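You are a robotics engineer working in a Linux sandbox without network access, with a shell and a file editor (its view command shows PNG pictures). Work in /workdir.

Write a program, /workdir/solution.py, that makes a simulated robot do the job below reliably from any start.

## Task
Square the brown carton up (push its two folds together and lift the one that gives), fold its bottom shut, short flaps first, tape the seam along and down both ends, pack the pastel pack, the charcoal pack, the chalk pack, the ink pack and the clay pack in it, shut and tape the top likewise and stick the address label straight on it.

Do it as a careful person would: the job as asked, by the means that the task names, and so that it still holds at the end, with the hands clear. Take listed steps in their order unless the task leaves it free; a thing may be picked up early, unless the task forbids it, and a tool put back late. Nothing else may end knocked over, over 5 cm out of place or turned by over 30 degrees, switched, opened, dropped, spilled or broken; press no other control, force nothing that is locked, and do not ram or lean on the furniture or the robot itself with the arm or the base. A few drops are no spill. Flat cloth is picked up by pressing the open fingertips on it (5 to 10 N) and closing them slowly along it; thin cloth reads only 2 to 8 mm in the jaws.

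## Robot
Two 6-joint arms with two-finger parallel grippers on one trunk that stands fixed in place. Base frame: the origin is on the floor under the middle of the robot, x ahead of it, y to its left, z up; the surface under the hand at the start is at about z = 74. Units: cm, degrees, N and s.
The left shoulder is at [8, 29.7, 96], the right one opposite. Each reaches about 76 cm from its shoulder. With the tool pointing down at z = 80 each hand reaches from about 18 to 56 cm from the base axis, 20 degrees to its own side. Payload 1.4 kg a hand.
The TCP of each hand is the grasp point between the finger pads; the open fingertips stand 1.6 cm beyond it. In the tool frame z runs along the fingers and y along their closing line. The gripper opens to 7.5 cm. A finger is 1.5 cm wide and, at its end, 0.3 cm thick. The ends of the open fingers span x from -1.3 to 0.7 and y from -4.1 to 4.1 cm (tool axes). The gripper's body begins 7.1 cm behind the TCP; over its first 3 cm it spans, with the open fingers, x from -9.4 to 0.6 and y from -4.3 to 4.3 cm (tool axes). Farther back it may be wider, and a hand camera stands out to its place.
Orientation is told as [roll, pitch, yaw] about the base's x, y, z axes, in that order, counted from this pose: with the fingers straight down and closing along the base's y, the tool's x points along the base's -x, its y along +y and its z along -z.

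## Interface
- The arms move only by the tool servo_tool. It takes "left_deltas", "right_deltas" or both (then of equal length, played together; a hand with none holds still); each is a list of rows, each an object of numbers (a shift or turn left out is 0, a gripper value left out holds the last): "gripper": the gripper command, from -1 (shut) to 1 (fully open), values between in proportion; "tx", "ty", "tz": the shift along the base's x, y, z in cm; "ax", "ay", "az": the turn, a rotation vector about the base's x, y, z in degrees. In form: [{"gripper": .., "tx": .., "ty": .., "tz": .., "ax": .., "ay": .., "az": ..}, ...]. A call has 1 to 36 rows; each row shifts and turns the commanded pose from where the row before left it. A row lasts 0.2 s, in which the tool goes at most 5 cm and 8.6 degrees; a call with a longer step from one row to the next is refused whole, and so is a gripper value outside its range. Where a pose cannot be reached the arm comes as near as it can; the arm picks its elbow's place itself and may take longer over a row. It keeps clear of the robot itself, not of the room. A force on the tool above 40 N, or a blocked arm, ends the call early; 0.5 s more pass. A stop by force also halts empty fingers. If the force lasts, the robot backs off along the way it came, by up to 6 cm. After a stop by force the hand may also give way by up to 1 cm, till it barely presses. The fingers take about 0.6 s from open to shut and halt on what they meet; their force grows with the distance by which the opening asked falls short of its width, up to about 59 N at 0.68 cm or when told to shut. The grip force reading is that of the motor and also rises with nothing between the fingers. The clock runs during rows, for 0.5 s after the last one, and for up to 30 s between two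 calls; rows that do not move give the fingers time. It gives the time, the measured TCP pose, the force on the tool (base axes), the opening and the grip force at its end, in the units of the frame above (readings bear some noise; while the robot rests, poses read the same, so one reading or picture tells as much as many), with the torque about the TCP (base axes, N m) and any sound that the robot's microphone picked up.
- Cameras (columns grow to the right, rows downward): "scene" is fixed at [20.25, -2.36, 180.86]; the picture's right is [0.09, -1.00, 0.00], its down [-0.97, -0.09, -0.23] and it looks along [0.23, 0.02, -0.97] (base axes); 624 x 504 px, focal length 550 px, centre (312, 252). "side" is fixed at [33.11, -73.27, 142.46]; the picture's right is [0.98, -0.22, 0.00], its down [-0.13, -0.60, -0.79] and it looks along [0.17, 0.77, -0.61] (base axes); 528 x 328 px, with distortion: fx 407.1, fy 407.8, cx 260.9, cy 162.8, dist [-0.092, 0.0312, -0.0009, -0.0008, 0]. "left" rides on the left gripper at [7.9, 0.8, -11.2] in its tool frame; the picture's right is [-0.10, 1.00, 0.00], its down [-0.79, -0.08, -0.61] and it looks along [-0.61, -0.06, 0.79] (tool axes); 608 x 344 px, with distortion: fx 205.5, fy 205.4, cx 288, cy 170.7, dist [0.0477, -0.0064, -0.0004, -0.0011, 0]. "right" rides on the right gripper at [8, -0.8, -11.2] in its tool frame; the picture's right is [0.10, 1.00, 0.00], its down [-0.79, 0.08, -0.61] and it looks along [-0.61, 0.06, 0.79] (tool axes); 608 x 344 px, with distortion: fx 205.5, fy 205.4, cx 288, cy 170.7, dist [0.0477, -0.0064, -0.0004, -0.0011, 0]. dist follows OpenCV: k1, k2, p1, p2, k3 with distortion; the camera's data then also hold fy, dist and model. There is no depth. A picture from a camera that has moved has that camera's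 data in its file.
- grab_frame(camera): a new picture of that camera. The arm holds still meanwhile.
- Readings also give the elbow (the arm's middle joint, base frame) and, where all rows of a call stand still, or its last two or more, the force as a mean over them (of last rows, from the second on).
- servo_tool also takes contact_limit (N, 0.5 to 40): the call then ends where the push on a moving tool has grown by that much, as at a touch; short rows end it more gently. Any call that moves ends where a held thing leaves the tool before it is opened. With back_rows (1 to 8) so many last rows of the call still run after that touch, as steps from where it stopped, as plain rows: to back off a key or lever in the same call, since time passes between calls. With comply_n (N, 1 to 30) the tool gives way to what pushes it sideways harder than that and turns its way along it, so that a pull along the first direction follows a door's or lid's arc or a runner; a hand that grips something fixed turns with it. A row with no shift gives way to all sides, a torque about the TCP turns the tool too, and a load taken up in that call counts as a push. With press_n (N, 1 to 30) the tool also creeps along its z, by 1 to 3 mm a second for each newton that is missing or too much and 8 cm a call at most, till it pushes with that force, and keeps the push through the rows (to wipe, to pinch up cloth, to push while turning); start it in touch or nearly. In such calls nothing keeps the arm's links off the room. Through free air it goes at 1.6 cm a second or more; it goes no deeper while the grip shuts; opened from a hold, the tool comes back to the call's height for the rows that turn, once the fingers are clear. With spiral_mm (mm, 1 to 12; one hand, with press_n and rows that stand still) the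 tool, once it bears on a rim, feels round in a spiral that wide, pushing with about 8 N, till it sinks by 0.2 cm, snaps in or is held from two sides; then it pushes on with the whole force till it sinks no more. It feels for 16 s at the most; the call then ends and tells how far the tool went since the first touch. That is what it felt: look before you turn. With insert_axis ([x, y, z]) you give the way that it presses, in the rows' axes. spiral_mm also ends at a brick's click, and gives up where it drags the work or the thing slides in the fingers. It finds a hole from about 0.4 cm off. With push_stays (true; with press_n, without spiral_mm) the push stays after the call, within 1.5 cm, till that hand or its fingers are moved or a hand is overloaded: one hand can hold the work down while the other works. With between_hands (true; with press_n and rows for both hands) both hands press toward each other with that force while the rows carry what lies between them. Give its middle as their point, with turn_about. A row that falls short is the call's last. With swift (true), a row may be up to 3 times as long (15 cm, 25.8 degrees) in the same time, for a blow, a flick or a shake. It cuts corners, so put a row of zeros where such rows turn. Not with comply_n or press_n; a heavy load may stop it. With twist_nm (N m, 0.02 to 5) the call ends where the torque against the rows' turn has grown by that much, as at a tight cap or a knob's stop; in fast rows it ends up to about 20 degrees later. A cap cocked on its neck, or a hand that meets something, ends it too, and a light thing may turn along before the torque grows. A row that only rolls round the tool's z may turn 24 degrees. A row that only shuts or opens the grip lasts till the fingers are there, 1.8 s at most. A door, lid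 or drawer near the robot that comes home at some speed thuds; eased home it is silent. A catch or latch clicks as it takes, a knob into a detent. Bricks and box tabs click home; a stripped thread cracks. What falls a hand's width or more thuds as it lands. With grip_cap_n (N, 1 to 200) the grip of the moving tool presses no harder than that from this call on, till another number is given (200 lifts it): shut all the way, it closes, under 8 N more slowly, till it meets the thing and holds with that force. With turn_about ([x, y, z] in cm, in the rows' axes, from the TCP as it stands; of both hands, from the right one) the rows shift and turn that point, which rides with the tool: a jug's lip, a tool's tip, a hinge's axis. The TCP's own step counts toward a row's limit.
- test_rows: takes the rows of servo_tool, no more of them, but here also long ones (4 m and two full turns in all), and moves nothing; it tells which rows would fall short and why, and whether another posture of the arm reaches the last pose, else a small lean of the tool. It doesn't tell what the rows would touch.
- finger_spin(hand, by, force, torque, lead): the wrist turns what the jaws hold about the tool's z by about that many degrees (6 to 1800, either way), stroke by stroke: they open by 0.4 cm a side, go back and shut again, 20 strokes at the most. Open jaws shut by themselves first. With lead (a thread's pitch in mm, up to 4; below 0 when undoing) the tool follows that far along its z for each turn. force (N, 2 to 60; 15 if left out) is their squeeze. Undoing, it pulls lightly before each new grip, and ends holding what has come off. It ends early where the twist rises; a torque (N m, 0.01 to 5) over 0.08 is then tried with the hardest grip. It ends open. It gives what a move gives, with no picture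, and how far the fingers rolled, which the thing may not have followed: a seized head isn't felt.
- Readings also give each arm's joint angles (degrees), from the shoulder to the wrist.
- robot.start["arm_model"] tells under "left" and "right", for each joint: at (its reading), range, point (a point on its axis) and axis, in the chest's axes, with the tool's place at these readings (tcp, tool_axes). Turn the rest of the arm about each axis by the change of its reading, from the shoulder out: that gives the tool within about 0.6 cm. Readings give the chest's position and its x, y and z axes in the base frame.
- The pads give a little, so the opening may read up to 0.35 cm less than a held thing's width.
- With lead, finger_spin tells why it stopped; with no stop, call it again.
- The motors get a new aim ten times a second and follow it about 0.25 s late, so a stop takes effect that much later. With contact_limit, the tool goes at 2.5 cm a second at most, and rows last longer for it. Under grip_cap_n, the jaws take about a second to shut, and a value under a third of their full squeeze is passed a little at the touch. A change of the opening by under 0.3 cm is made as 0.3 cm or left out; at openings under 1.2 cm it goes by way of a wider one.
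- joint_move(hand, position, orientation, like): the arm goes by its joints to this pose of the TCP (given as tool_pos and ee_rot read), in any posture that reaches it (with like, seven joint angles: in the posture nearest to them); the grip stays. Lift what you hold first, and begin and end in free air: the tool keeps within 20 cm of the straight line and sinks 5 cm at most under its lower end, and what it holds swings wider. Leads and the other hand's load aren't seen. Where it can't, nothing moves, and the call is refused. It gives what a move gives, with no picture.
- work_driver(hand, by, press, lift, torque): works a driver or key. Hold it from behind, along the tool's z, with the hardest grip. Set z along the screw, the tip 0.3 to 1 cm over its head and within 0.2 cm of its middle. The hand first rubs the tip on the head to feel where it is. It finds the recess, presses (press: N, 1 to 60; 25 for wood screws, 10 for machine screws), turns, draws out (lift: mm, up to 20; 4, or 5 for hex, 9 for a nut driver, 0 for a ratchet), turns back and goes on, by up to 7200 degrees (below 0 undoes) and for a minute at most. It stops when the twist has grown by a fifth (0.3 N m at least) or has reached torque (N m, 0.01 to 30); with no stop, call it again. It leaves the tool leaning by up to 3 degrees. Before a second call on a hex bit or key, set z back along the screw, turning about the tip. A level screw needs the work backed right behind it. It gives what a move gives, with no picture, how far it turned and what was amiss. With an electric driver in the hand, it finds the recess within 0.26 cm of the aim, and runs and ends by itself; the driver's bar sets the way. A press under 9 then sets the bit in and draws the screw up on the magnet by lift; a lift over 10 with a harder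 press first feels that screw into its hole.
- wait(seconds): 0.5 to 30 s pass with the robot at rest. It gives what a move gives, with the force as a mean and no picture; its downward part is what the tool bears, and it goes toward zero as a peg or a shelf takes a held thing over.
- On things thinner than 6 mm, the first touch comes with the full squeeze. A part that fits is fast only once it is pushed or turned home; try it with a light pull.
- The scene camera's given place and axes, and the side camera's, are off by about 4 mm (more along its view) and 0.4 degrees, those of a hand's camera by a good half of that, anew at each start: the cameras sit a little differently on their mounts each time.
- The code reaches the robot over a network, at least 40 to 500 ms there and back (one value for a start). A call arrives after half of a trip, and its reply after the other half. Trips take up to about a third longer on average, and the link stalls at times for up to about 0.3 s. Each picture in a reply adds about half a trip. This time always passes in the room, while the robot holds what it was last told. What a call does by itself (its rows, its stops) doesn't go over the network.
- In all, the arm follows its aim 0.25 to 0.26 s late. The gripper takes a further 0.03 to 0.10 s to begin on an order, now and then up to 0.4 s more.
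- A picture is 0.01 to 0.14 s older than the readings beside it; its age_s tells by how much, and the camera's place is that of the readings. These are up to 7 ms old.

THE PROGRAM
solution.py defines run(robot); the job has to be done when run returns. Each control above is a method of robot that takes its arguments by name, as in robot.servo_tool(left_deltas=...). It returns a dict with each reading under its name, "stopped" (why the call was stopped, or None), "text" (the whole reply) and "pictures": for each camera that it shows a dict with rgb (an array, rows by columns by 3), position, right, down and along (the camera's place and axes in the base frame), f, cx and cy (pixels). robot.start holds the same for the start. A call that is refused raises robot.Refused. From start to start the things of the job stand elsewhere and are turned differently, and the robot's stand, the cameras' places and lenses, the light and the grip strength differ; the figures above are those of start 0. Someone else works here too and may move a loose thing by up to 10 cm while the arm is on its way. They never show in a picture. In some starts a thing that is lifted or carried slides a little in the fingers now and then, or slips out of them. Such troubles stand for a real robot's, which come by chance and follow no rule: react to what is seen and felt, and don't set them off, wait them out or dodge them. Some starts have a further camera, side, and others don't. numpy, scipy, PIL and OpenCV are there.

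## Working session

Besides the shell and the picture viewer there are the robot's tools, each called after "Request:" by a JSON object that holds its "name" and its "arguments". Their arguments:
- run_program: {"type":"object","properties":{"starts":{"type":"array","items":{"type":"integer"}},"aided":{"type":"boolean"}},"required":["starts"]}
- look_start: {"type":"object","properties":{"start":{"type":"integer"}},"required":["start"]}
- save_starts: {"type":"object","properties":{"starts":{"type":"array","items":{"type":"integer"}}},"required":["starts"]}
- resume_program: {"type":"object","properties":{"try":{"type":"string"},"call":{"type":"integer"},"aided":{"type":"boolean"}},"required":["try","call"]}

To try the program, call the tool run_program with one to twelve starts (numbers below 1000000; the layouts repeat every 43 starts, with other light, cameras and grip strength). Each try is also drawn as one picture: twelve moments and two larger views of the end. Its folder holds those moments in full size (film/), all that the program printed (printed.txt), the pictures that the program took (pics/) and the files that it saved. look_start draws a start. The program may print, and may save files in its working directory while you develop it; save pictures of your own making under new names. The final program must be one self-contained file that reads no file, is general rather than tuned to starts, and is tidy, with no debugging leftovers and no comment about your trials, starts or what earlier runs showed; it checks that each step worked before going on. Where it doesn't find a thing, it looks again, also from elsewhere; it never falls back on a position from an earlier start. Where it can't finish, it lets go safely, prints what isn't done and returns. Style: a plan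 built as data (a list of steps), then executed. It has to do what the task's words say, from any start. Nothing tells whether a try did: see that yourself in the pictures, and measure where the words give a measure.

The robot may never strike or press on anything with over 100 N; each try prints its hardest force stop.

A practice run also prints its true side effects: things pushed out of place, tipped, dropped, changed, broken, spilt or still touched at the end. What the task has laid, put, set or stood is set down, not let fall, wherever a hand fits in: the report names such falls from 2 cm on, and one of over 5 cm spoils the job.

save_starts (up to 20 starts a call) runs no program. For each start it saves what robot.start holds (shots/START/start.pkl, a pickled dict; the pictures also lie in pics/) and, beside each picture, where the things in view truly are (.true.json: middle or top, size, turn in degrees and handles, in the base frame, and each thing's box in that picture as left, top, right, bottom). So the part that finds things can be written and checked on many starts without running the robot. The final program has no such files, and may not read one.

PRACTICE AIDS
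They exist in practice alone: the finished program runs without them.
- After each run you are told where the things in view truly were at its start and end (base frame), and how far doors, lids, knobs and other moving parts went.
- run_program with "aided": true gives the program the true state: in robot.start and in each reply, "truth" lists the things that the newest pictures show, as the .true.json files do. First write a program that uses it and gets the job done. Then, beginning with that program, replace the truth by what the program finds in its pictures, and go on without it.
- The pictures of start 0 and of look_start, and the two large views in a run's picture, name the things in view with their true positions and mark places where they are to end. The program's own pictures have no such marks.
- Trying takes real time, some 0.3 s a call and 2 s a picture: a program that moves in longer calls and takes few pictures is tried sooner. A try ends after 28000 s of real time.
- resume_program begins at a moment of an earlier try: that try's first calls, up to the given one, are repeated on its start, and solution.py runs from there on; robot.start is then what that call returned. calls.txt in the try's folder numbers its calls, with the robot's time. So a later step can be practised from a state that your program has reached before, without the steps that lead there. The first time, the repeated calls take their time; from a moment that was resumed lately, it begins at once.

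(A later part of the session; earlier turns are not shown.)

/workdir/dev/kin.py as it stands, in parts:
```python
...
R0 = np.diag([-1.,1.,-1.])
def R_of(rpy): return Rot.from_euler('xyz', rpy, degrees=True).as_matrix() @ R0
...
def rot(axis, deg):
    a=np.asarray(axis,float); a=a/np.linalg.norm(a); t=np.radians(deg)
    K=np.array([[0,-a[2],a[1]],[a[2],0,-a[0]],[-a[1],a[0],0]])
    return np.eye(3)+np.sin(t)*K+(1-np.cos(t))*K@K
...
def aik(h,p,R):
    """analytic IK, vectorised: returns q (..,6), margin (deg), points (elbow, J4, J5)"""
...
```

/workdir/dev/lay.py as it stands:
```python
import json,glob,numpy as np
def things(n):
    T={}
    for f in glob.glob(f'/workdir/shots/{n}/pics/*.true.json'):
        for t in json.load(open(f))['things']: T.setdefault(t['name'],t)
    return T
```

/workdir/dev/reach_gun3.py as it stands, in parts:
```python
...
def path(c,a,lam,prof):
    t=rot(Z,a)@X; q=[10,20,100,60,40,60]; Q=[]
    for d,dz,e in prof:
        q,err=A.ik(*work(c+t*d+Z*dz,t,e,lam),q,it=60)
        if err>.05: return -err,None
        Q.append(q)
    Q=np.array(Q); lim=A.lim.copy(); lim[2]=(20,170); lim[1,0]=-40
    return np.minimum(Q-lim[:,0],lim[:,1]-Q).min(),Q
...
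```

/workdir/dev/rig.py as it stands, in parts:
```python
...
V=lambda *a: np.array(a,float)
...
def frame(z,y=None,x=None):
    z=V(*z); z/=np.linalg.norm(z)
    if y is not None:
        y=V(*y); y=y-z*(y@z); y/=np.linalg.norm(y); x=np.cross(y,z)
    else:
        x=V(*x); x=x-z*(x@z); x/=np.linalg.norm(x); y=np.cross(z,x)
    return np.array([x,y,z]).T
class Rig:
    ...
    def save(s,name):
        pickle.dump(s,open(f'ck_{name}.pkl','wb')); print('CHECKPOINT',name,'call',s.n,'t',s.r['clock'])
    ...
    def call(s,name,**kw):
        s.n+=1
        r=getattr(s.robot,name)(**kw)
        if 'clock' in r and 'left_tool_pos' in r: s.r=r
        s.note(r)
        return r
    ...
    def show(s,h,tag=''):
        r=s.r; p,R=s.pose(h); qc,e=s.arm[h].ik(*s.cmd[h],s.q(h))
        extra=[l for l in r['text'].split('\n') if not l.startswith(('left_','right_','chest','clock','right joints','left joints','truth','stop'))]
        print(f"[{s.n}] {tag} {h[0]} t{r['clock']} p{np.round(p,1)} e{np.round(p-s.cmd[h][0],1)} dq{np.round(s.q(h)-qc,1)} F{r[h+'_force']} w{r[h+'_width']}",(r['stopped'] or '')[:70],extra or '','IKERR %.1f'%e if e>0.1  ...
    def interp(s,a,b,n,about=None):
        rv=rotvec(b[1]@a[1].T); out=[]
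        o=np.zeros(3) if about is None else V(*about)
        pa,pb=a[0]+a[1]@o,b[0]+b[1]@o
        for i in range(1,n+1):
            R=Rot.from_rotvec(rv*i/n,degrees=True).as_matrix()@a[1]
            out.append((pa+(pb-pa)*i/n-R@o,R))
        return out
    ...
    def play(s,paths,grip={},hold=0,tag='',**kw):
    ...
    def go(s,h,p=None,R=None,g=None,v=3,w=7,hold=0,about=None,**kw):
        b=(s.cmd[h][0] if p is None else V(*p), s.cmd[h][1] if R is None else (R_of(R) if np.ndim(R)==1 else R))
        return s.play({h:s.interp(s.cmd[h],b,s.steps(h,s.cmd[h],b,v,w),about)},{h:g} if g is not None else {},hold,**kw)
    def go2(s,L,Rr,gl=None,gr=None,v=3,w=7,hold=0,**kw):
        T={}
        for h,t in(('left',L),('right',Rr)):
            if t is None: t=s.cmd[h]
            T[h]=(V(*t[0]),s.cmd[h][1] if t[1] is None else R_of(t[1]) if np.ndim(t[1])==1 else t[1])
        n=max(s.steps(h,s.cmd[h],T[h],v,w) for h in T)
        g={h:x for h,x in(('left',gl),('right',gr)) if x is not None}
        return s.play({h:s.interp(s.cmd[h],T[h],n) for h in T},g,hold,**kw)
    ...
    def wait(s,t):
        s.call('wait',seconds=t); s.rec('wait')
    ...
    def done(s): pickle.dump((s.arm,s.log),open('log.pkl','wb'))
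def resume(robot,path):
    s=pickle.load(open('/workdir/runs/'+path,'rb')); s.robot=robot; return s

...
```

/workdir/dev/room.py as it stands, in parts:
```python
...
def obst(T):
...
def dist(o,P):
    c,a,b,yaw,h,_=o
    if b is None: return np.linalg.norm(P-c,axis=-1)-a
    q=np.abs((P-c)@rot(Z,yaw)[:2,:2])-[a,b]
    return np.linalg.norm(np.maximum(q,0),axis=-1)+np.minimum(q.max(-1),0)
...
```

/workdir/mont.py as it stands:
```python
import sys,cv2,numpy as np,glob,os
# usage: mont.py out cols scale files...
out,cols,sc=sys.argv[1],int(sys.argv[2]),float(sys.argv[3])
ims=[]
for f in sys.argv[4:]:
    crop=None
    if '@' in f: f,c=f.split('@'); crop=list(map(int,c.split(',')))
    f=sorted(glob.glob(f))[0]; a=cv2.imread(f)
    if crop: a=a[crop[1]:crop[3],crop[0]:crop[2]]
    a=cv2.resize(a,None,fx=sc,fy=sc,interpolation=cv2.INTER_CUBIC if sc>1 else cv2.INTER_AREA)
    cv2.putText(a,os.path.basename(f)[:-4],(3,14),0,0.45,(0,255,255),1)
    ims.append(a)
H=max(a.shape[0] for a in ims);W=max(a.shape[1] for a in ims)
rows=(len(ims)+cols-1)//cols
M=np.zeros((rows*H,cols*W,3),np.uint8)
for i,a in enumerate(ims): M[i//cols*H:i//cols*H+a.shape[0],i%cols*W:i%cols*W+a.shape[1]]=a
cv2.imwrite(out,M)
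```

```bash
cd /workdir && cat > dev/reach_gun5.py <<'E'
import sys; sys.path.insert(0,'/workdir/dev')
from rig import *
ROLLER=V(23.5,-3.5,0)
def work(p,t,e,flip,lam,xg=3.5,tilt=0):
    e=np.radians(e); x=-(np.cos(e)*t+np.sin(e)*Z); z=np.cross(Z,t)
    R=rot(t,tilt)@np.array([x,np.cross(z,x),z]).T
    return p+R@(V(xg,0,-0.4)-ROLLER),R@rot(Y,-lam)@rot(Z,180*flip)@R0
prof=((-15,-3,72),(-12.4,-3.5,72),(-11.2,1.2,65),(0,1.2,52),(11.2,1.2,45),(12.4,-4.5,45),(13,-5,72),(12,6,60))
if __name__=='__main__':
  print('                    ',' '.join('%3d'%a for a in range(0,360,15)))
  for flip in (0,1):
    for lam in (-30,0,25,45):
        for cx in (32,40,49):
            s=''
            for a in range(0,360,15):
                t=rot(Z,a)@X
                m=min(aik('right',*work(V(cx,-2,top)+t*d+Z*dz,t,e,flip,lam))[1] for d,dz,e in prof for top in(84.8,92))
                s+=' %3d'%m if m>-10 else '   .'
            print('flip',flip,'lam %3d'%lam,'x',cx,s)
E
cd dev && python reach_gun5.py
```

```text
                       0  15  30  45  60  75  90 105 120 135 150 165 180 195 210 225 240 255 270 285 300 315 330 345
flip 0 lam -30 x 32    .   .   .   .   .   .   .   .   .   .   .   .   .   .   .   .   .   .   .   .   .   .   .   .
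flip 0 lam -30 x 40    .   .   .   .   .   .   .   .   .   .   .   .   .   .   .   .   .   .   .   .   .   .   .   .
flip 0 lam -30 x 49    .   .   .   .   .   .   .   .   .   .   .   .   .   .   .   .   .   .   .   .   .   .   .   .
flip 0 lam   0 x 32    .   .   .   .   .   .   .   .   .   .   .   .   .   .   .   .   .   .   .   .   .   .   .   .
flip 0 lam   0 x 40    .   .   .   .   .   .   .   .   .   .   .   .   .   .   .   .   .   .   .   .   .   .   .   .
flip 0 lam   0 x 49    .   .   .   .   .   .   .   .   .   .   .   .   .   .   .   .   .   .   .   .   .   .   .   .
flip 0 lam  25 x 32    .   .   .   .   .   .   .   .   .   .   .   .   .  -5   .   .   .   .   .   .   .   .   .   .
flip 0 lam  25 x 40    .   .   .   .   .   .   .   .   .   .   .   .   .   .   .   .   .   .   .   .   .   .   .   .
flip 0 lam  25 x 49    .   .   .   .   .   .   .   .   .   .   .   .   .   .   .   .   .   .   .   .   .   .   .   .
flip 0 lam  45 x 32    .   .   .   .   .   .   .   .   .   .   .   .   .   .  -1   .   .   .   .   .   .   .   .   .
flip 0 lam  45 x 40    .   .   .   .   .   .   .   .   .   .   .   .   .   .   .   .   .   .   .   .   .   .   .   .
flip 0 lam  45 x 49    .   .   .   .   .   .   .   .   .   .   .   .   .   .   .   .   .   .   .   .   .   .   .   .
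flip 1 lam -30 x 32    .   .   .   .   .   .   .   .   .   .   .   .   .   .   .   .   .   .   .   .   .   .   .   .
flip 1 lam -30 x 40    .   .   .   .   .   .   .   .   .   .   .   .   .   .   .   .   .   .   .   .   .   .   .   .
flip 1 lam -30 x 49    .   .   .   .   .   .   .   .   .   .   .   .   .   .   .   .   .   .   .   .   .   .   .   .
flip 1 lam   0 x 32    .   .   .   .   .   .   8  12  14  18  14   6  -8   .   .   .   .   .   .   .   .   .   .   .
flip 1 lam   0 x 40    .   .   .   .   .   .  15  23  27  21  14   5  -6  -6   .   .   .   .   .   .   .   .   .   .
flip 1 lam   0 x 49    .   .   .   .   .   .   .  33  34  24  16  12   5   .   .   .   .   .   .   .   .   .   .   .
flip 1 lam  25 x 32    .   .   .   .   .   .   .   .   9  23  30  28  11   5   .   .   .   .   .   .   .   .   .   .
flip 1 lam  25 x 40    .   .   .   .   .   .   .   .  16  32  42  23   9   .   .   .   .   .   .   .   .   .   .   .
flip 1 lam  25 x 49    .   .   .   .   .   .   .   .   .  42  44  17   .   .   .   .   .   .   .   .   .   .   .   .
flip 1 lam  45 x 32    .   .   .   .   .   .   .   .   .   .  10  22  27  18   .   .   .   .   .   .   .   .   .   .
flip 1 lam  45 x 40    .   .   .   .   .   .   .   .   .   .  20  30  -8   .   .   .   .   .   .   .   .   .   .   .
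flip 1 lam  45 x 49    .   .   .   .   .   .   .   .   .   .   .   .   .   .   .   .   .   .   .   .   .   .   .   .
```

```bash
cd /workdir
cat > /tmp/l.py <<'E'
import sys; sys.path.insert(0,'/workdir/dev')
from room import *
out=[]
for n in range(40):
    T=things(n); O=[o for o in obst(T)]
    if 'brown carton' not in T: continue
    t=T['brown carton']; Rc=rot(Z,t['yaw']+90)[:2,:2]; u=Rc@V(0,-1); c=V(*t['centre'][:2])+7.5*u
    def free(dx):
        P=np.array([c+V(dx,0)+Rc@V(a,b) for a in(-12.5,0,12.5) for b in np.linspace(-8,8,5)])
        return min(dist(o,P).min() for o in O)
    k=max([d for d in range(0,20) if all(free(e)>1 for e in range(d+1))] or [-1])
    out.append((round(c[0]),round(c[1]),round(t['yaw']+90),k,n))
for o in sorted(out): print(o,end=' ')
E
python /tmp/l.py; python mont.py v/a.png 2 1.2 'runs/031_start39/film/00*' 'runs/031_start39/film/11*'
```

```text
(26, -3, -13, 3, 37) (31, -3, -12, 19, 8) (33, -2, 22, 19, 3) (34, -4, 10, 12, 39) (35, -3, 4, 19, 25) (35, -2, 3, 4, 27) (35, 2, 13, 11, 9) (35, 11, -22, 19, 18) (36, -2, 0, 0, 22) (36, -2, 0, 1, 5) (36, -2, 0, 3, 36) (36, -2, 0, 5, 35) (36, 0, 4, 2, 2) (37, -2, 2, 5, 1) (37, 3, 13, 8, 23) (37, 6, 14, 7, 21) (37, 8, 9, 1, 24) (38, -3, 12, 19, 32) (39, -2, -4, 19, 7) (39, -1, 4, 14, 11) (39, 0, 21, 4, 17) (39, 2, 0, 19, 34) (40, -3, 11, 19, 38) (40, -2, 0, 2, 30) (40, -2, 0, 19, 4) (40, -2, 0, 19, 13) (40, -2, 0, 19, 14) (40, -2, 0, 19, 15) (40, -2, 0, 19, 19) (41, -1, 5, 19, 29) (42, -4, 19, 19, 0) (43, -2, 10, 19, 6) (44, -3, 1, 19, 31) (46, 2, 3, 1, 33) (47, -3, 6, 6, 28) (50, -2, 0, 5, 26) (50, -2, 0, 19, 16) 
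```

View /workdir/v/a.png

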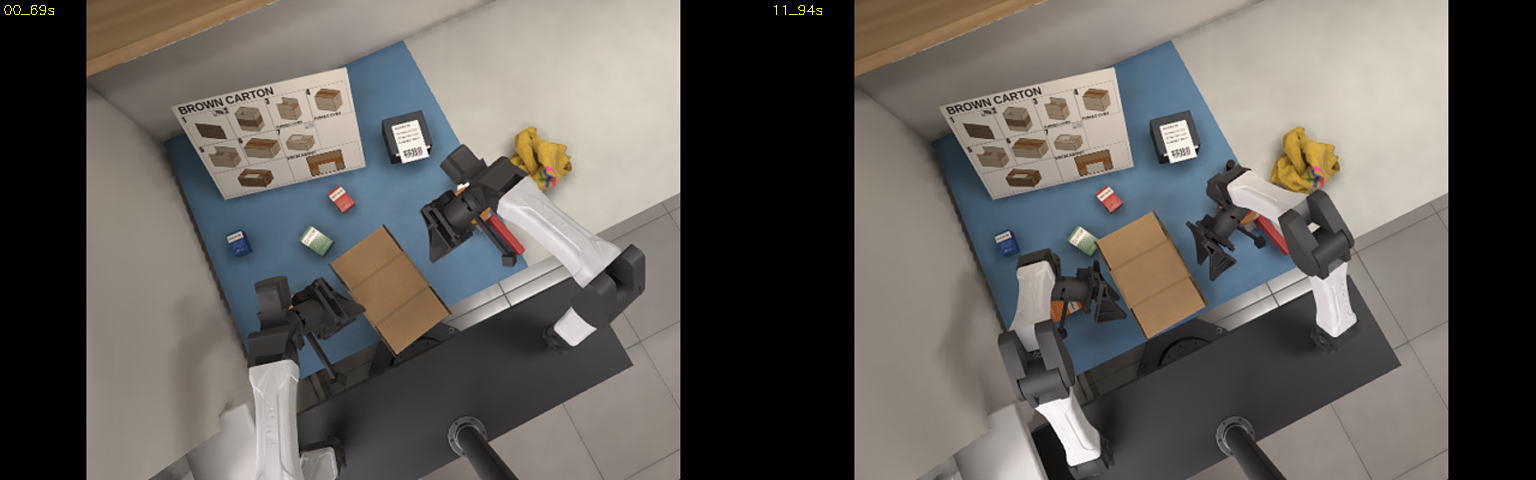

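```bash
cd /workdir && cat > dev/stage_b3.py <<'E'
from rig import *
def boxinfo(g,tag='',cam='scene'):
    r=g.call('grab_frame',camera=cam); T={t['name']:t for t in r['truth']}
    W={k:V(*T[n]['centre']) for k,n in (('f','brown carton'),('b','brown carton back wall'),('l','brown carton left wall'),('r','brown carton right wall')) if n in T}
    ax=[T[n]['axis'] for n in T if n.endswith('wall')]
    fl={k[13]+k.split()[3][0]:round(t['now']) for k,t in sorted(T.items()) if k.endswith('flap') and abs(t['now'])>1.5}
    c=(W['f']+W['b'])/2 if 'f' in W and 'b' in W else (W['l']+W['r'])/2 if 'l' in W and 'r' in W else None
    yaw=None
    if 'f' in W and 'b' in W: d=W['f']-W['b']; yaw=np.degrees(np.arctan2(d[1],d[0]))-90
    elif 'brown carton' in T: yaw=T['brown carton']['yaw']
    print(tag,'c',None if c is None else np.round(c,1),'yaw',None if yaw is None else round(yaw),'axis',ax[:1],'shear',g.truth['brown carton left wall']['now'],fl,g.r['stopped'] or '')
    return c,yaw
def pinch(c,yaw,k,sx,pitch=0,back=0,off=3.5):
    Rb=rot(Z,yaw)@rot(Y,k); R=Rb@rot(Y,pitch)@frame(X,x=sx*Y)
    return c+Rb@V(-3.5-back,sx*off,11)-R[:,2]*1.6,R
def stand(g,h,c,yaw,c2,yaw2,sx=1):
    g.go(h,*pinch(c+Z*4,yaw,0,sx,40,11.5),g=1)
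    g.go(h,*pinch(c+Z*1.5,yaw,0,sx,35,8.5),hold=1); g.show(h,'pre')
    g.go(h,*pinch(c+Z*1,yaw,0,sx,25,4),v=1.5)
    g.go(h,*pinch(c+Z*.3,yaw,0,sx,14,-1.5),v=1.5,hold=1); g.show(h,'in'); boxinfo(g,'in')
    c=c+rot(Z,yaw)@X*1.2
    g.go(h,g=-1,hold=3); g.show(h,'shut'); boxinfo(g,'shut')
    p,R=g.cmd[h]; g.go(h,p+Z*6,R,v=1.5); boxinfo(g,'lift')
    zc=74+17.8
    for f in (0.25,0.5,0.75,1):
        k=14+76*min(1,f*1.3); m=V(*(c[:2]+(c2[:2]-c[:2])*f),zc-(2 if f==1 else 0))
        g.go(h,*pinch(m,yaw+(yaw2-yaw)*f,k,sx),v=2,w=5); boxinfo(g,f)
    g.go(h,*pinch(V(*c2[:2],86.2),yaw2,90,sx),v=1,hold=1); g.show(h,'down'); boxinfo(g,'down')
    g.go(h,g=0,hold=3); boxinfo(g,'open')
E
cat > solution.py <<'E'
import sys; sys.path.insert(0,'/workdir/dev')
from stage_b3 import *
def run(robot):
    g=resume(robot,'028_start39/ck_sq.pkl'); g.verbose=False
    try:
        g.go2((V(30,18,103),None),(V(38,-30,98),R_of([0,-20,0])))
        stand(g,'left',V(33.15,2.25,85.3),11,V(38,-2,0),130)
        g.save('up')
    finally: g.done()
E
python - <<'E'
import sys; sys.path.insert(0,'/workdir/dev')
from stage_b3 import *
c=V(33.15,2.25,85.3); c2=V(38,-2,0)
P=[pinch(c+Z*4,11,0,1,40,11.5),pinch(c+Z*1.5,11,0,1,35,8.5),pinch(c+Z*.3,11,0,1,14,-1.5)]
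for f in (0.25,0.5,0.75,1):
    k=14+76*min(1,f*1.3); m=V(*(c[:2]+(c2[:2]-c[:2])*f),91.8-(2 if f==1 else 0)); P.append(pinch(m,11+119*f,k,1))
for p,R in P:
    q,m,pts=aik('left',p,R); print(np.round(p),np.round(q),round(m),np.round(pts[2]))
E
```

```text
[ 17.   3. 101.] [ 92.  20.  88.  87. 138.  20.] 1 [  5.  -4. 112.]
[19.  3. 99.] [ 89.  20.  97.  77. 144.  16.] 11 [  7.  -4. 108.]
[29.  5. 97.] [ 76.  18. 116.  34. 166. -12.] 12 [ 14.  -2. 101.]
[ 34.   6. 104.] [ 59.  39.  54. 100. 140.  16.] -12 [ 27.  -6. 114.]
[ 35.   8. 101.] [ 45.  45.  38. 109. 114.  28.] -21 [ 36.  -0. 116.]
[31.  9. 97.] [35. 21. 82. 79. 91. 45.] 9 [ 36.   9. 114.]
[28.  4. 95.] [42. 16. 93. 71. 90. 82.] 17 [ 32.   7. 112.]
```

```bash
cd /workdir && cat > /tmp/m.py <<'E'
import sys; sys.path.insert(0,'/workdir/dev')
from stage_b3 import *
for h,sx in(('left',1),('left',-1)):
  for cx,cy in((32,4),(38,4),(38,-2)):
    print(h,sx,cx,cy,'a:   ',' '.join('%4d'%a for a in range(-240,151,15)))
    for k in(14,30,45,60,75,90):
        t=np.radians(k); zc=75.2+12.5*np.sin(t)+11.2*np.cos(t)
        print('k %2d             '%k,' '.join(('%4d'%m if m>0 else '   .') for m in [aik(h,*pinch(V(cx,cy,zc),a,k,sx))[1] for a in range(-240,151,15)]))
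E
python /tmp/m.py
```

```text
left 1 32 4 a:    -240 -225 -210 -195 -180 -165 -150 -135 -120 -105  -90  -75  -60  -45  -30  -15    0   15   30   45   60   75   90  105  120  135  150
k 14                 .    .    .    .    .    .    .    .    .    .    .   10   14   13   16   24   18   12    .    .    .    .    .    .    .    .    .
k 30                 .    .    .    .    .    .    .    .    .    .    .    2   17   29   40   46   36   29    4    .    .    .    .    .    .    .    .
k 45                 .    .    .    .    .    .    .    .    .    .    .    0   15   29   42   53   43   28   11    .    .    .    .    .    .    .    .
k 60                 .    .    .    .    .    .    .    .    .    .    .    1   15   29   39   35   30   22   13    3    .    .    .    .    .    .    .
k 75                 .    .    .    .    .    .    .    .    .    .    .    3   16   22   21   20   18   16   13   11    7    4    1    .    .    .    .
k 90                24   24    8    .    .    .    .    .    .    .    .    5    2    0    1    3    6   10   14   17   20   22   23   24   24   24    8
left 1 38 4 a:    -240 -225 -210 -195 -180 -165 -150 -135 -120 -105  -90  -75  -60  -45  -30  -15    0   15   30   45   60   75   90  105  120  135  150
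k 14                 .    .    .    .    .    .    .    .    .    .    .    7   18   20   21   28   27   14    3    .    .    .    .    .    .    .    .
k 30                 .    .    .    .    .    .    .    .    .    .    .    .   12   24   35   48   42   32   16    .    .    .    .    .    .    .    .
k 45                 .    .    .    .    .    .    .    .    .    .    .    .   10   23   36   50   47   33   15    .    .    .    .    .    .    .    .
k 60                 .    .    .    .    .    .    .    .    .    .    .    .   10   23   37   34   29   21   11    0    .    .    .    .    .    .    .
k 75                 .    .    .    .    .    .    .    .    .    .    .    .   10   14   13   12   11    9    7    5    3    0    .    .    .    .    .
k 90                23   23   17    .    .    .    .    .    .    .    .    .    .    .    .    .    .    .    3    9   14   17   20   22   23   23   17
left 1 38 -2 a:    -240 -225 -210 -195 -180 -165 -150 -135 -120 -105  -90  -75  -60  -45  -30  -15    0   15   30   45   60   75   90  105  120  135  150
k 14                 .    .    .    .    .    .    .    .    .    .    .   13   22   28   31   39   24   13    .    .    .    .    .    .    .    .    .
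k 30                 .    .    .    .    .    .    .    .    .    .    .    5   17   28   39   52   39   30    .    .    .    .    .    .    .    .    .
k 45                 .    .    .    .    .    .    .    .    .    .    .    2   16   28   41   51   40   23    0    .    .    .    .    .    .    .    .
k 60                 .    .    .    .    .    .    .    .    .    .    .    1   15   29   31   27   20   10    .    .    .    .    .    .    .    .    .
k 75                 .    .    .    .    .    .    .    .    .    .    .    .    .    .    .    .    .    .    .    .    .    .    .    .    .    .    .
k 90                21   22    9    .    .    .    .    .    .    .    .    .    .    .    .    .    .    .    .    1    9   14   17   20   21   22    9
left -1 32 4 a:    -240 -225 -210 -195 -180 -165 -150 -135 -120 -105  -90  -75  -60  -45  -30  -15    0   15   30   45   60   75   90  105  120  135  150
k 14                 .    .    .    .    .    .    .    .    .   12   18   24   16   13   14   10    .    .    .    .    .    .    .    .    .    .    .
k 30                 .    .    .    .    .    .    .    .    4   29   36   46   40   29   17    2    .    .    .    .    .    .    .    .    .    .    .
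k 45                 .    .    .    .    .    .    .    .   11   28   43   53   42   29   15    0    .    .    .    .    .    .    .    .    .    .    .
k 60                 .    .    .    .    .    .    .    3   13   22   30   35   39   29   15    1    .    .    .    .    .    .    .    .    .    .    .
k 75                 .    .    .    .    1    4    7   11   13   16   18   20   21   22   16    3    .    .    .    .    .    .    .    .    .    .    .
k 90                 8   24   24   24   23   22   20   17   14   10    6    3    1    0    2    5    .    .    .    .    .    .    .    .    8   24   24
left -1 38 4 a:    -240 -225 -210 -195 -180 -165 -150 -135 -120 -105  -90  -75  -60  -45  -30  -15    0   15   30   45   60   75   90  105  120  135  150
k 14                 .    .    .    .    .    .    .    .    .   12   16   31   26   21   20   16    3    .    .    .    .    .    .    .    .    .    .
k 30                 .    .    .    .    .    .    .    .    .   23   34   45   45   33   22    9    .    .    .    .    .    .    .    .    .    .    .
k 45                 .    .    .    .    .    .    .    .    .   19   36   49   47   34   21    7    .    .    .    .    .    .    .    .    .    .    .
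k 60                 .    .    .    .    .    .    .    .    3   14   23   30   35   34   20    7    .    .    .    .    .    .    .    .    .    .    .
k 75                 .    .    .    .    .    .    1    3    6    8   10   11   12   13   14    8    .    .    .    .    .    .    .    .    .    .    .
k 90                 1   21   23   23   22   20   17   13    8    1    .    .    .    .    .    .    .    .    .    .    .    .    .    .    1   21   23
left -1 38 -2 a:    -240 -225 -210 -195 -180 -165 -150 -135 -120 -105  -90  -75  -60  -45  -30  -15    0   15   30   45   60   75   90  105  120  135  150
k 14                 .    .    .    .    .    .    .    .    .   13   24   39   31   28   22   13    .    .    .    .    .    .    .    .    .    .    .
k 30                 .    .    .    .    .    .    .    .    .   30   39   52   39   28   17    5    .    .    .    .    .    .    .    .    .    .    .
k 45                 .    .    .    .    .    .    .    .    0   23   40   51   41   28   16    2    .    .    .    .    .    .    .    .    .    .    .
k 60                 .    .    .    .    .    .    .    .    .   10   20   27   31   29   15    1    .    .    .    .    .    .    .    .    .    .    .
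k 75                 .    .    .    .    .    .    .    .    .    .    .    .    .    .    .    .    .    .    .    .    .    .    .    .    .    .    .
k 90                 9   22   21   20   17   14    9    1    .    .    .    .    .    .    .    .    .    .    .    .    .    .    .    .    9   22   21
```

```bash
cd /workdir && python - <<'E'
import re
s=open('dev/stage_b3.py').read()
s=s.replace("pinch(c+Z*4,yaw,0,sx,40,11.5)","pinch(c+Z*2.5,yaw-12,0,sx,30,11)").replace("pinch(c+Z*1.5,yaw,0,sx,35,8.5)","pinch(c+Z*1.5,yaw,0,sx,30,8.5)")
a=s.index("    zc=74+17.8"); b=s.index("    g.go(h,*pinch(V(*c2[:2],86.2)")
s=s[:a]+'''    for k,a,m in ((35,0,(34,2)),(60,0,(33,3)),(78,20,(32,3)),(90,50,(33,3)),(90,yaw2,c2[:2])):
        t=np.radians(k); m=V(*m,76.2+12.5*np.sin(t)+11.2*np.cos(t))
        g.go(h,*pinch(m,a,k,sx),v=2,w=5,about=pinch(V(0,0,0),0,0,sx)[1].T@-pinch(V(0,0,0),0,0,sx)[0]); boxinfo(g,(k,a))
'''+s[b:]
open('dev/stage_b3.py','w').write(s)
E
```

```text
(no output)
```

Request:
{"name": "resume_program", "arguments": {"try": "028_start39", "call": 40, "aided": true}}

```text
start 39: the program ran to its end; ended at 99 s after 24 calls; force stops 0; side effects: parcel left bottom is still touched; picture: runs/036_start39/film.png
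truly, at the start (base frame, cm): brown carton middle [33.1, 3.2, 74.2], turned -80.0 degrees; pastel pack middle [41.2, 26.0, 75.2], turned -178.0 degrees; brown carton inside top [28.7, 2.5, 81.8], turned -80.0 degrees; charcoal pack middle [30.7, 37.0, 75.1], turned 94.0 degrees; chalk pack middle [55.1, 13.8, 75.4], turned -60.0 degrees; ink pack middle [63.8, 33.4, 76.0], turned -92.0 degrees; clay pack middle [63.3, 2.5, 75.2], turned -75.0 degrees; address label middle [68.5, -21.7, 81.5], turned -100.0 degrees; brown carton front bottom flap middle [24.3, 1.8, 74.2], turned to 0.0 degrees (shut 90.0, open 0.0); brown carton left bottom flap middle [24.1, 5.3, 74.8], turned to 0.0 degrees (shut 90.0, open 0.0); brown carton back bottom flap middle [26.8, -13.0, 75.1], turned to 0.0 degrees (shut 90.0, open 0.0); brown carton left wall middle [32.5, 6.7, 74.8], turned to 2.0 degrees (shut 90.0, open 0.0); brown carton back wall middle [35.6, -11.5, 75.1], turned to 178.0 degrees (shut 90.0, open 0.0); brown carton right bottom flap middle [27.8, -16.4, 74.4], turned to -0.0 degrees (shut 90.0, open 0.0); brown carton right wall middle [36.2, -15.0, 74.4], turned to 2.0 degrees (shut 90.0, open 0.0); brown carton front top flap middle [41.8, 4.7, 74.2], turned to 0.0 degrees (shut 90.0, open 0.0)
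truly, at the end (base frame, cm): brown carton middle [33.7, -7.5, 87.4], turned -52.0 degrees; pastel pack middle [41.2, 26.0, 75.2], turned -178.0 degrees; brown carton inside top [39.6, -2.5, 91.9], turned -52.0 degrees; charcoal pack middle [30.7, 37.0, 75.1], turned 94.0 degrees; chalk pack middle [55.1, 13.8, 75.4], turned -60.0 degrees; ink pack middle [63.8, 33.4, 76.0], turned -92.0 degrees; clay pack middle [63.3, 2.5, 75.2], turned -75.0 degrees; address label middle [68.5, -21.7, 81.5], turned -100.0 degrees; brown carton left bottom flap middle [32.7, 6.5, 95.0], turned to -1.3 degrees (shut 90.0, open 0.0); brown carton left wall middle [33.1, 5.9, 86.6], turned to 88.7 degrees (shut 90.0, open 0.0); brown carton front bottom flap middle [33.3, -6.9, 96.3], turned to -0.0 degrees (shut 90.0, open 0.0); brown carton left top flap middle [33.5, 5.4, 78.1], turned to 0.0 degrees (shut 90.0, open 0.0); brown carton back bottom flap middle [45.7, 2.2, 96.3], turned to -0.0 degrees (shut 90.0, open 0.0); brown carton back wall middle [46.1, 1.6, 87.5], turned to 91.3 degrees (shut 90.0, open 0.0); brown carton front top flap middle [34.3, -8.0, 78.6], turned to 2.3 degrees (shut 90.0, open 0.0); brown carton right bottom flap middle [46.3, -11.2, 96.8], turned to 0.6 degrees (shut 90.0, open 0.0)
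truly, parts that move: brown carton front bottom flap turns from 90 (shut) to 0 (open) degrees: 0 at the start, 0 to 0 on the way, -0 at the end; brown carton left bottom flap turns from 90 (shut) to 0 (open) degrees: 0 at the start, -9.8 to 11.1 on the way, -1.3 at the end; brown carton back bottom flap turns from 90 (shut) to 0 (open) degrees: 0 at the start, 0 to 0 on the way, -0 at the end; brown carton left wall turns from 90 (shut) to 0 (open) degrees: 2 at the start, 2 to 93 on the way, 88.7 at the end; brown carton back wall turns from 90 (shut) to 0 (open) degrees: 178 at the start, 87 to 178 on the way, 91.3 at the end; brown carton right bottom flap turns from 90 (shut) to 0 (open) degrees: -0 at the start, -0 to 0.6 on the way, 0.6 at the end; brown carton right wall turns from 90 (shut) to 0 (open) degrees: 2 at the start, 2 to 90.4 on the way, 90.4 at the end; brown carton front top flap turns from 90 (shut) to 0 (open) degrees: 0 at the start, 0 to 3.2 on the way, 2.3 at the end
[43] pre l t76.9 p[19.4  3.4 98.5] e[ 0.1  0.2 -0.1] dq[-0.4 -1.9  1.8 -2.6 -0.8 -1.4] F[-0.1, 2.6, -1.0] w7.5   
[45] in l t79.8 p[28.9  4.9 96.2] e[-0.1 -0.1 -0.8] dq[-0.1  1.  -1.   2.1 -2.3  2.1] F[-1.4, -3.3, -0.7] w7.5   
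in c [35.6  3.2 85.4] yaw 16 axis [[-0.96, -0.28, 0.0]] shear 89.0 {'lb': 2} 
[47] shut l t81.3 p[29.2  4.9 97.3] e[0. 0. 0.] dq[ 0.   0.1 -0.1  0.1 -0.   0.2] F[-0.9, -2.0, 1.0] w0.27 stopped in row 2 (left hand): the held thing left the tool; the comman  
shut c [37.8  3.8 85.4] yaw 15 axis [[-0.96, -0.27, 0.01]] shear 88.1 {'lb': -10} stopped in row 2 (left hand): the held thing left the tool; the commanded pose is now the measured one
lift c [35.3  3.4 89.2] yaw 15 axis [[-0.94, -0.27, 0.21]] shear 87.3 {} 
(35, 0) c [37.9  4.2 90. ] yaw 6 axis [[-0.87, -0.13, 0.48]] shear 91.6 {'lb': -4} 
(60, 0) c [39.2  4.  90.6] yaw 6 axis [[-0.72, -0.09, 0.69]] shear 93.0 {'lb': -10} 
(78, 20) c [33.4  4.  88.8] yaw 22 axis [[-0.13, -0.14, 0.98]] shear 89.5 {'lb': 6} 
(90, 50) c [32.4  2.9 87.6] yaw 48 axis [[0.07, 0.0, 1.0]] shear 90.5 {'lb': 4} 
(90, 130) c [40.1 -2.7 88.3] yaw -231 axis [[-0.11, 0.14, 0.98]] shear 90.4 {'ft': 3, 'lb': 9} 
[61] down l t96.8 p[29.1  4.2 94.2] e[0.9 0.  2.9] dq[-0.6 -2.9 -3.2  2.5  1.  -1.1] F[0.2, 2.7, 15.3] w0.26   
down c [39.7 -2.2 88.7] yaw -230 axis [[-0.14, 0.17, 0.98]] shear 90.4 {'ft': 3, 'lb': 11} 
open c [39.9 -3.  87.4] yaw -234 axis [[-0.05, 0.06, 1.0]] shear 88.7 {'ft': 2} 
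CHECKPOINT up call 64 t 98.6
```

View /workdir/runs/036_start39/film.png

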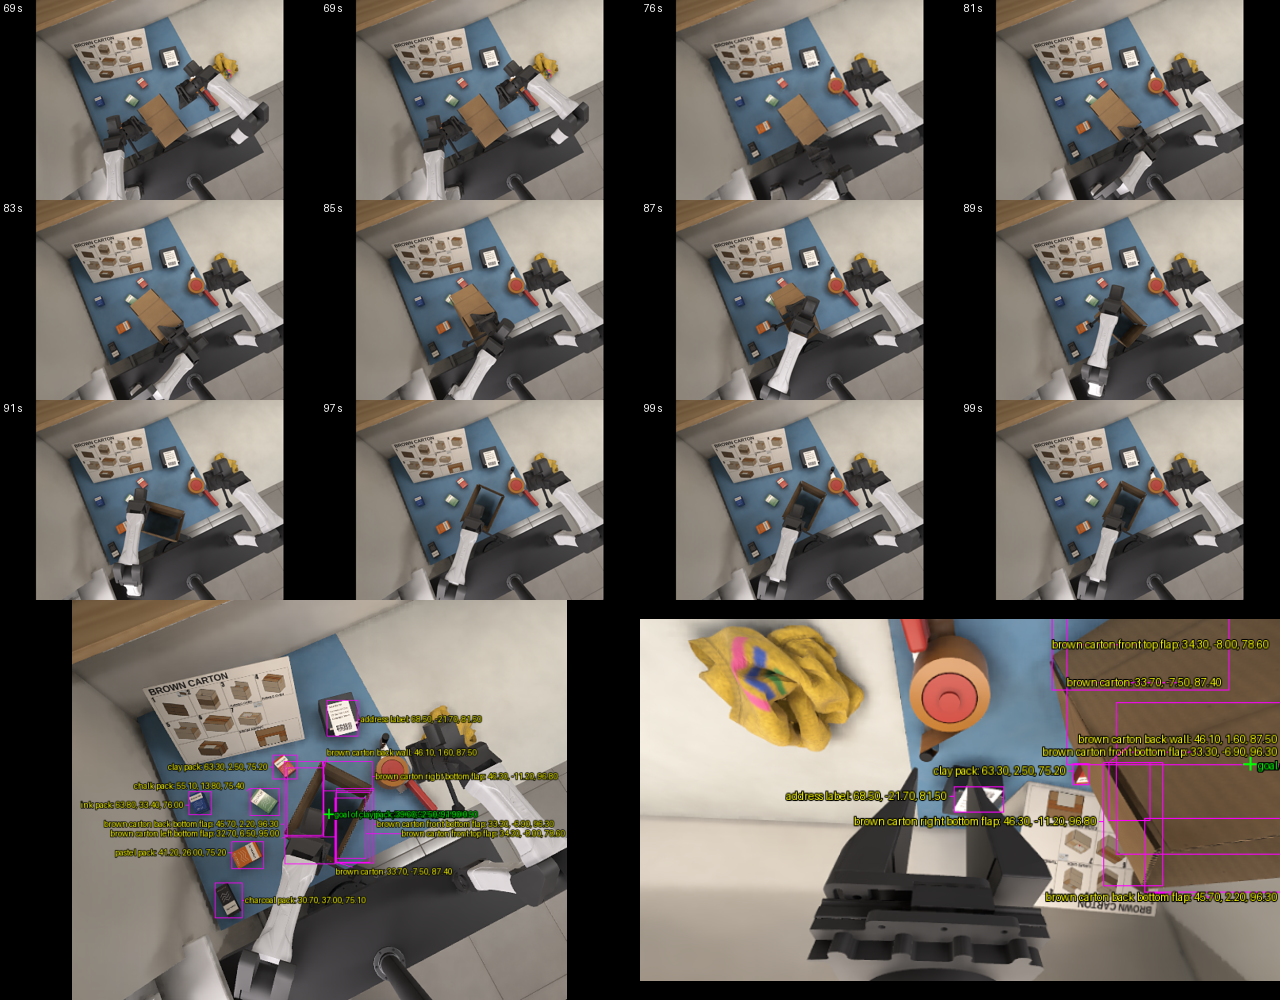

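```bash
cd /workdir
cat > /tmp/m.py <<'E'
import sys; sys.path.insert(0,'/workdir/dev')
from rig import *
def pinch(c,yaw,k,lead,ang=28,depth=5,off=0.5):
    Rb=rot(Z,yaw)@rot(Y,k); Rf=Rb@rot(Y,lead); R=Rf@rot(Z,-ang)@frame(X,x=Y)
    return c+Rb@V(-4.7,off,11)-Rf@X*(7.5-depth)-R[:,2]*1.6,R
for ang in(20,32):
  for cx,cy in((33,3),(40,0),(48,0)):
    print(ang,cx,cy,'a:   ',' '.join('%4d'%a for a in range(-30,166,15)))
    for k in(14,30,45,60,70,80,90):
        t=np.radians(k); zc=75.5+12.5*np.sin(t)+11.2*np.cos(t); lead=np.degrees(0.009*(11*np.sin(t)-4.7*np.cos(t))/.22)
        print('k %2d %3d    '%(k,lead),' '.join(('%4d'%m if m>0 else '   .') for m in [aik('left',*pinch(V(cx,cy,zc),a,k,lead,ang))[1] for a in range(-30,166,15)]))
E
python /tmp/m.py
```

```text
20 33 3 a:     -30  -15    0   15   30   45   60   75   90  105  120  135  150  165
k 14  -4        7   13   24   14    6    .    .    .    .    .    .    .    .    .
k 30   3       38   45   52   39   31    3    .    .    .    .    .    .    .    .
k 45  10       39   41   39   34   25   12    .    .    .    .    .    .    .    .
k 60  16        5   11   15   17   17   15   11    5    .    .    .    .    .    .
k 70  20        .    .    .    5   12   17   19   19   16   11    5    .    .    .
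k 80  23        .    .    .    .    6   17   25   30   32   30   25   17    .    .
k 90  25        .    .    .    .    0   18   31   41   47   43   39   19    .    .
20 40 0 a:     -30  -15    0   15   30   45   60   75   90  105  120  135  150  165
k 14  -4       18   23   33   23   10    .    .    .    .    .    .    .    .    .
k 30   3       35   47   59   45   34    8    .    .    .    .    .    .    .    .
k 45  10       36   40   38   33   23    7    .    .    .    .    .    .    .    .
k 60  16        .    .    .    0    5    5    1    .    .    .    .    .    .    .
k 70  20        .    .    .    .    .    3   11   14   13    9    3    .    .    .
k 80  23        .    .    .    .    .    2   18   27   31   32   28   21    5    .
k 90  25        .    .    .    .    .    0   25   39   48   53   51   28    1    .
20 48 0 a:     -30  -15    0   15   30   45   60   75   90  105  120  135  150  165
k 14  -4       28   33   37   34   18    7    .    .    .    .    .    .    .    .
k 30   3       30   41   53   52   40    8    .    .    .    .    .    .    .    .
k 45  10       28   33   33   26    8    .    .    .    .    .    .    .    .    .
k 60  16        .    .    .    .    .    .    .    .    .    .    .    .    .    .
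k 70  20        .    .    .    .    .    .    .    .    .    0    .    .    .    .
k 80  23        .    .    .    .    .    .    .   15   25   29   28   22   13    .
k 90  25        .    .    .    .    .    .    .   28   43   51   53   38   14    .
32 33 3 a:     -30  -15    0   15   30   45   60   75   90  105  120  135  150  165
k 14  -4        6    8   16   25   11    6    .    .    .    .    .    .    .    .
k 30   3       33   40   43   48   35   27    .    .    .    .    .    .    .    .
k 45  10       34   47   50   48   43   32   17    .    .    .    .    .    .    .
k 60  16        7   18   27   32   34   33   29   21   10    .    .    .    .    .
k 70  20        .    .   10   21   29   34   35   33   28   18    6    .    .    .
k 80  23        .    .    .   10   25   35   42   45   43   37   26    9    .    .
k 90  25        .    .    .    .   20   37   49   50   40   35   37    5    .    .
32 40 0 a:     -30  -15    0   15   30   45   60   75   90  105  120  135  150  165
k 14  -4       18   19   26   36   20    8    .    .    .    .    .    .    .    .
k 30   3       31   43   54   56   41   31    4    .    .    .    .    .    .    .
k 45  10       31   46   50   49   44   34   17    .    .    .    .    .    .    .
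k 60  16        .    .   17   25   30   30   27   19    8    .    .    .    .    .
k 70  20        .    .    .    4   21   29   33   33   28   20    7    .    .    .
k 80  23        .    .    .    .   12   30   40   45   46   42   32   18    .    .
k 90  25        .    .    .    .    .   30   47   58   54   47   46   19    .    .
32 48 0 a:     -30  -15    0   15   30   45   60   75   90  105  120  135  150  165
k 14  -4       27   31   35   39   30   15    .    .    .    .    .    .    .    .
k 30   3       26   39   49   59   49   36    4    .    .    .    .    .    .    .
k 45  10       26   39   45   46   42   32    8    .    .    .    .    .    .    .
k 60  16        .    .    .    .    .   14   18   12    .    .    .    .    .    .
k 70  20        .    .    .    .    .    .   24   27   25   18    6    .    .    .
k 80  23        .    .    .    .    .    .   29   40   44   43   36   23    6    .
k 90  25        .    .    .    .    .    .   35   52   61   61   54   31    4    .
```

```bash
cd /workdir && python - <<'E'
s=open('dev/stage_b3.py').read()
a=s.index("def pinch(")
s=s[:a]+'''def pinch(c,yaw,k,lead,depth=5,ang=32,off=0.5):
    Rb=rot(Z,yaw)@rot(Y,k); Rf=Rb@rot(Y,lead); R=Rf@rot(Z,-ang)@frame(X,x=Y)
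    return c+Rb@V(-4.7,off,11)-Rf@X*(7.5-depth)-R[:,2]*1.6,R
def flex(k): return 2.35*(11*np.sin(np.radians(k))-4.7*np.cos(np.radians(k)))
def stand(g,c,yaw,c2,yaw2,h='left'):
    def P(depth,lead,dz=0):
        p,R=pinch(c,yaw,0,0,depth); n=rot(Z,yaw)@Y; tip=p+R[:,2]*1.6; R=rot(n,lead)@R
        return tip-R[:,2]*1.6+Z*dz,R
    g.go(h,*P(-3,22,2),g=1,hold=1); g.show(h,'pre')
    g.go(h,*P(5,14,0.5),v=1.5,hold=1); g.show(h,'in'); boxinfo(g,'in')
    g.go(h,g=-1,hold=3); g.show(h,'shut'); boxinfo(g,'shut')
    path=[]; cur=V(0,yaw,*c,14)
    for k,a,f in ((16,max(yaw,0),0),(45,28,.6),(60,52,1),(72,72,1),(88,yaw2,1)):
        t=np.radians(k); nxt=V(k,a,*(c[:2]+(c2[:2]-c[:2])*f),77+12.5*np.sin(t)+11.2*np.cos(t),max(flex(k),6))
        n=int(np.ceil(np.abs(nxt-cur)[:2].max()/4)); path=[]
        for i in range(1,n+1):
            w=cur+(nxt-cur)*i/n; path.append(pinch(w[2:5],w[1],w[0],w[5]))
        g.play({h:path}); cur=nxt; boxinfo(g,(k,a))
    g.go(h,*pinch(V(*c2[:2],86.6),yaw2,90,8),v=1,w=3,hold=1); g.show(h,'down'); boxinfo(g,'down')
    g.go(h,*pinch(V(*c2[:2],86.4),yaw2,90,0),v=1,w=3,hold=1); g.show(h,'level'); boxinfo(g,'level')
    g.go(h,g=0,hold=3); g.go(h,*pinch(V(*c2[:2],86.4),yaw2,90,0,-3),v=2,hold=1); return boxinfo(g,'open')
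'''
open('dev/stage_b3.py','w').write(s)
E
cat > dev/stage_c.py <<'E'
from stage_b3 import *
SD={'left':1,'right':-1}
def arc(hinge,inward,th,r):
    t=np.radians(th); return hinge+r*(np.cos(t)*Z+np.sin(t)*inward), np.cos(t)*inward-np.sin(t)*Z
def short_pose(g,h,c,yaw,zh,th,F=0,out=0,r=5.2,pitch=0):
    a=rot(Z,yaw)@X*SD[h]; p,nn=arc(V(*c[:2],zh)+a*11,-a,th,r); p=p-nn*(0.35+out)
    lean=np.radians(np.interp(th,[0,60,135],[58,40,25]))
    R=rot(rot(Z,yaw)@X,-pitch)@frame(-a*np.sin(lean)-Z*np.cos(lean),x=a)
    o=V(np.interp(th,[30,80],[-1.0,0.4]),0,1.6)
    return g.push(h,p-R@o,R,nn*F,at=p)
def short(g,c,yaw,zh,hold=10):
    both=lambda *a,**k: [short_pose(g,h,c,yaw,zh,*a,**k) for h in SD]
    g.go2(*[(p+Z*5,R) for p,R in both(0,0,4)],gl=-0.2,gr=-0.2)
    g.go2(*both(0,0,1.5),hold=1); boxinfo(g,'pre')
    for th in (25,50,75,100,120,138):
        g.go2(*both(th,2.5 if th<130 else 4),v=1.5,w=5); boxinfo(g,th)
    g.wait(hold); boxinfo(g,'held')
    g.go2(*both(100),v=1.5); g.go2(*both(70,r=4),v=1.5,hold=2); boxinfo(g,'back')
    g.go2(*[(p+Z*3,R) for p,R in both(0,0,4)],v=2); return boxinfo(g,'free')
E
cat > solution.py <<'E'
import sys; sys.path.insert(0,'/workdir/dev')
from stage_c import *
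def run(robot):
    g=resume(robot,'028_start39/ck_sq.pkl'); g.verbose=False
    try:
        g.go2((V(30,18,103),None),(V(38,-30,98),R_of([0,-20,0])))
        c,yaw=stand(g,V(33.15,2.25,85.3),11,V(38,-2,0),105)
        g.save('up'); print({k:t['centre'] for k,t in g.truth.items() if 'carton' in k})
        short(g,c,yaw%360,91.25)
        g.save('short')
    finally: g.done()
E
python - <<'E'
import sys; sys.path.insert(0,'/workdir/dev')
from stage_c import *
class G:
    def push(s,h,p,R,F,at): return p,R
for cx in(33,38,44):
  for zh in(91.25,84.1):
    for pitch in (0,15):
      print(cx,zh,pitch,[[int(aik(h,*short_pose(G(),h,V(cx,-2,0),105,zh,th,0,out,pitch=pitch))[1]) for th,out in((0,4),(0,0),(50,0),(100,0),(135,0))] for h in SD])
E
```

```text
33 91.25 0 [[35, 35, 51, 55, 53], [0, 9, 24, 33, 36]]
33 91.25 15 [[26, 28, 43, 51, 51], [-3, 10, 36, 46, 47]]
33 84.1 0 [[22, 23, 40, 49, 51], [1, 12, 35, 45, 45]]
33 84.1 15 [[12, 15, 31, 41, 42], [-3, 10, 36, 45, 44]]
38 91.25 0 [[37, 42, 57, 52, 49], [-6, 3, 18, 27, 30]]
38 91.25 15 [[34, 36, 51, 59, 59], [-3, 8, 32, 41, 42]]
38 84.1 0 [[32, 34, 50, 60, 62], [1, 10, 32, 40, 41]]
38 84.1 15 [[22, 24, 40, 49, 51], [-3, 8, 32, 41, 42]]
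44 91.25 0 [[36, 40, 52, 46, 43], [-21, -9, 8, 17, 21]]
44 91.25 15 [[42, 47, 62, 62, 60], [-2, 7, 28, 37, 38]]
44 84.1 0 [[36, 40, 56, 61, 58], [-4, 6, 23, 32, 35]]
44 84.1 15 [[34, 37, 52, 62, 63], [-2, 7, 28, 37, 38]]
```

```bash
cd /workdir && sed -i 's/\[58,40,25\]/[50,38,25]/; s/r=5.2,pitch=0)/r=5.2,pitch=10)/; s/R=rot(rot(Z,yaw)@X,-pitch)@frame(-a\*np.sin(lean)-Z\*np.cos(lean),x=a)/R=rot(rot(Z,yaw)@X,-pitch)@frame(-a*np.sin(lean)-Z*np.cos(lean),x=a)@rot(Z,0 if h=="left" else 8)/' dev/stage_c.py && python - <<'E'
import sys; sys.path.insert(0,'/workdir/dev')
from stage_c import *
class G:
    def push(s,h,p,R,F,at): return p,R
for cx in(33,38,44):
  for zh in(91.25,84.1):
      print(cx,zh,[[int(aik(h,*short_pose(G(),h,V(cx,-2,0),105,zh,th,0,out))[1]) for th,out in((0,4),(0,0),(50,0),(100,0),(135,0))] for h in SD])
E
```

```text
33 91.25 [[35, 37, 49, 54, 54], [14, 24, 36, 45, 49]]
33 84.1 [[21, 24, 37, 44, 45], [15, 27, 45, 53, 51]]
38 91.25 [[43, 45, 57, 59, 58], [10, 19, 32, 41, 45]]
38 84.1 [[30, 33, 46, 54, 54], [15, 25, 41, 49, 49]]
44 91.25 [[49, 53, 58, 55, 54], [2, 11, 24, 33, 37]]
44 84.1 [[43, 46, 59, 67, 68], [15, 23, 38, 45, 45]]
```

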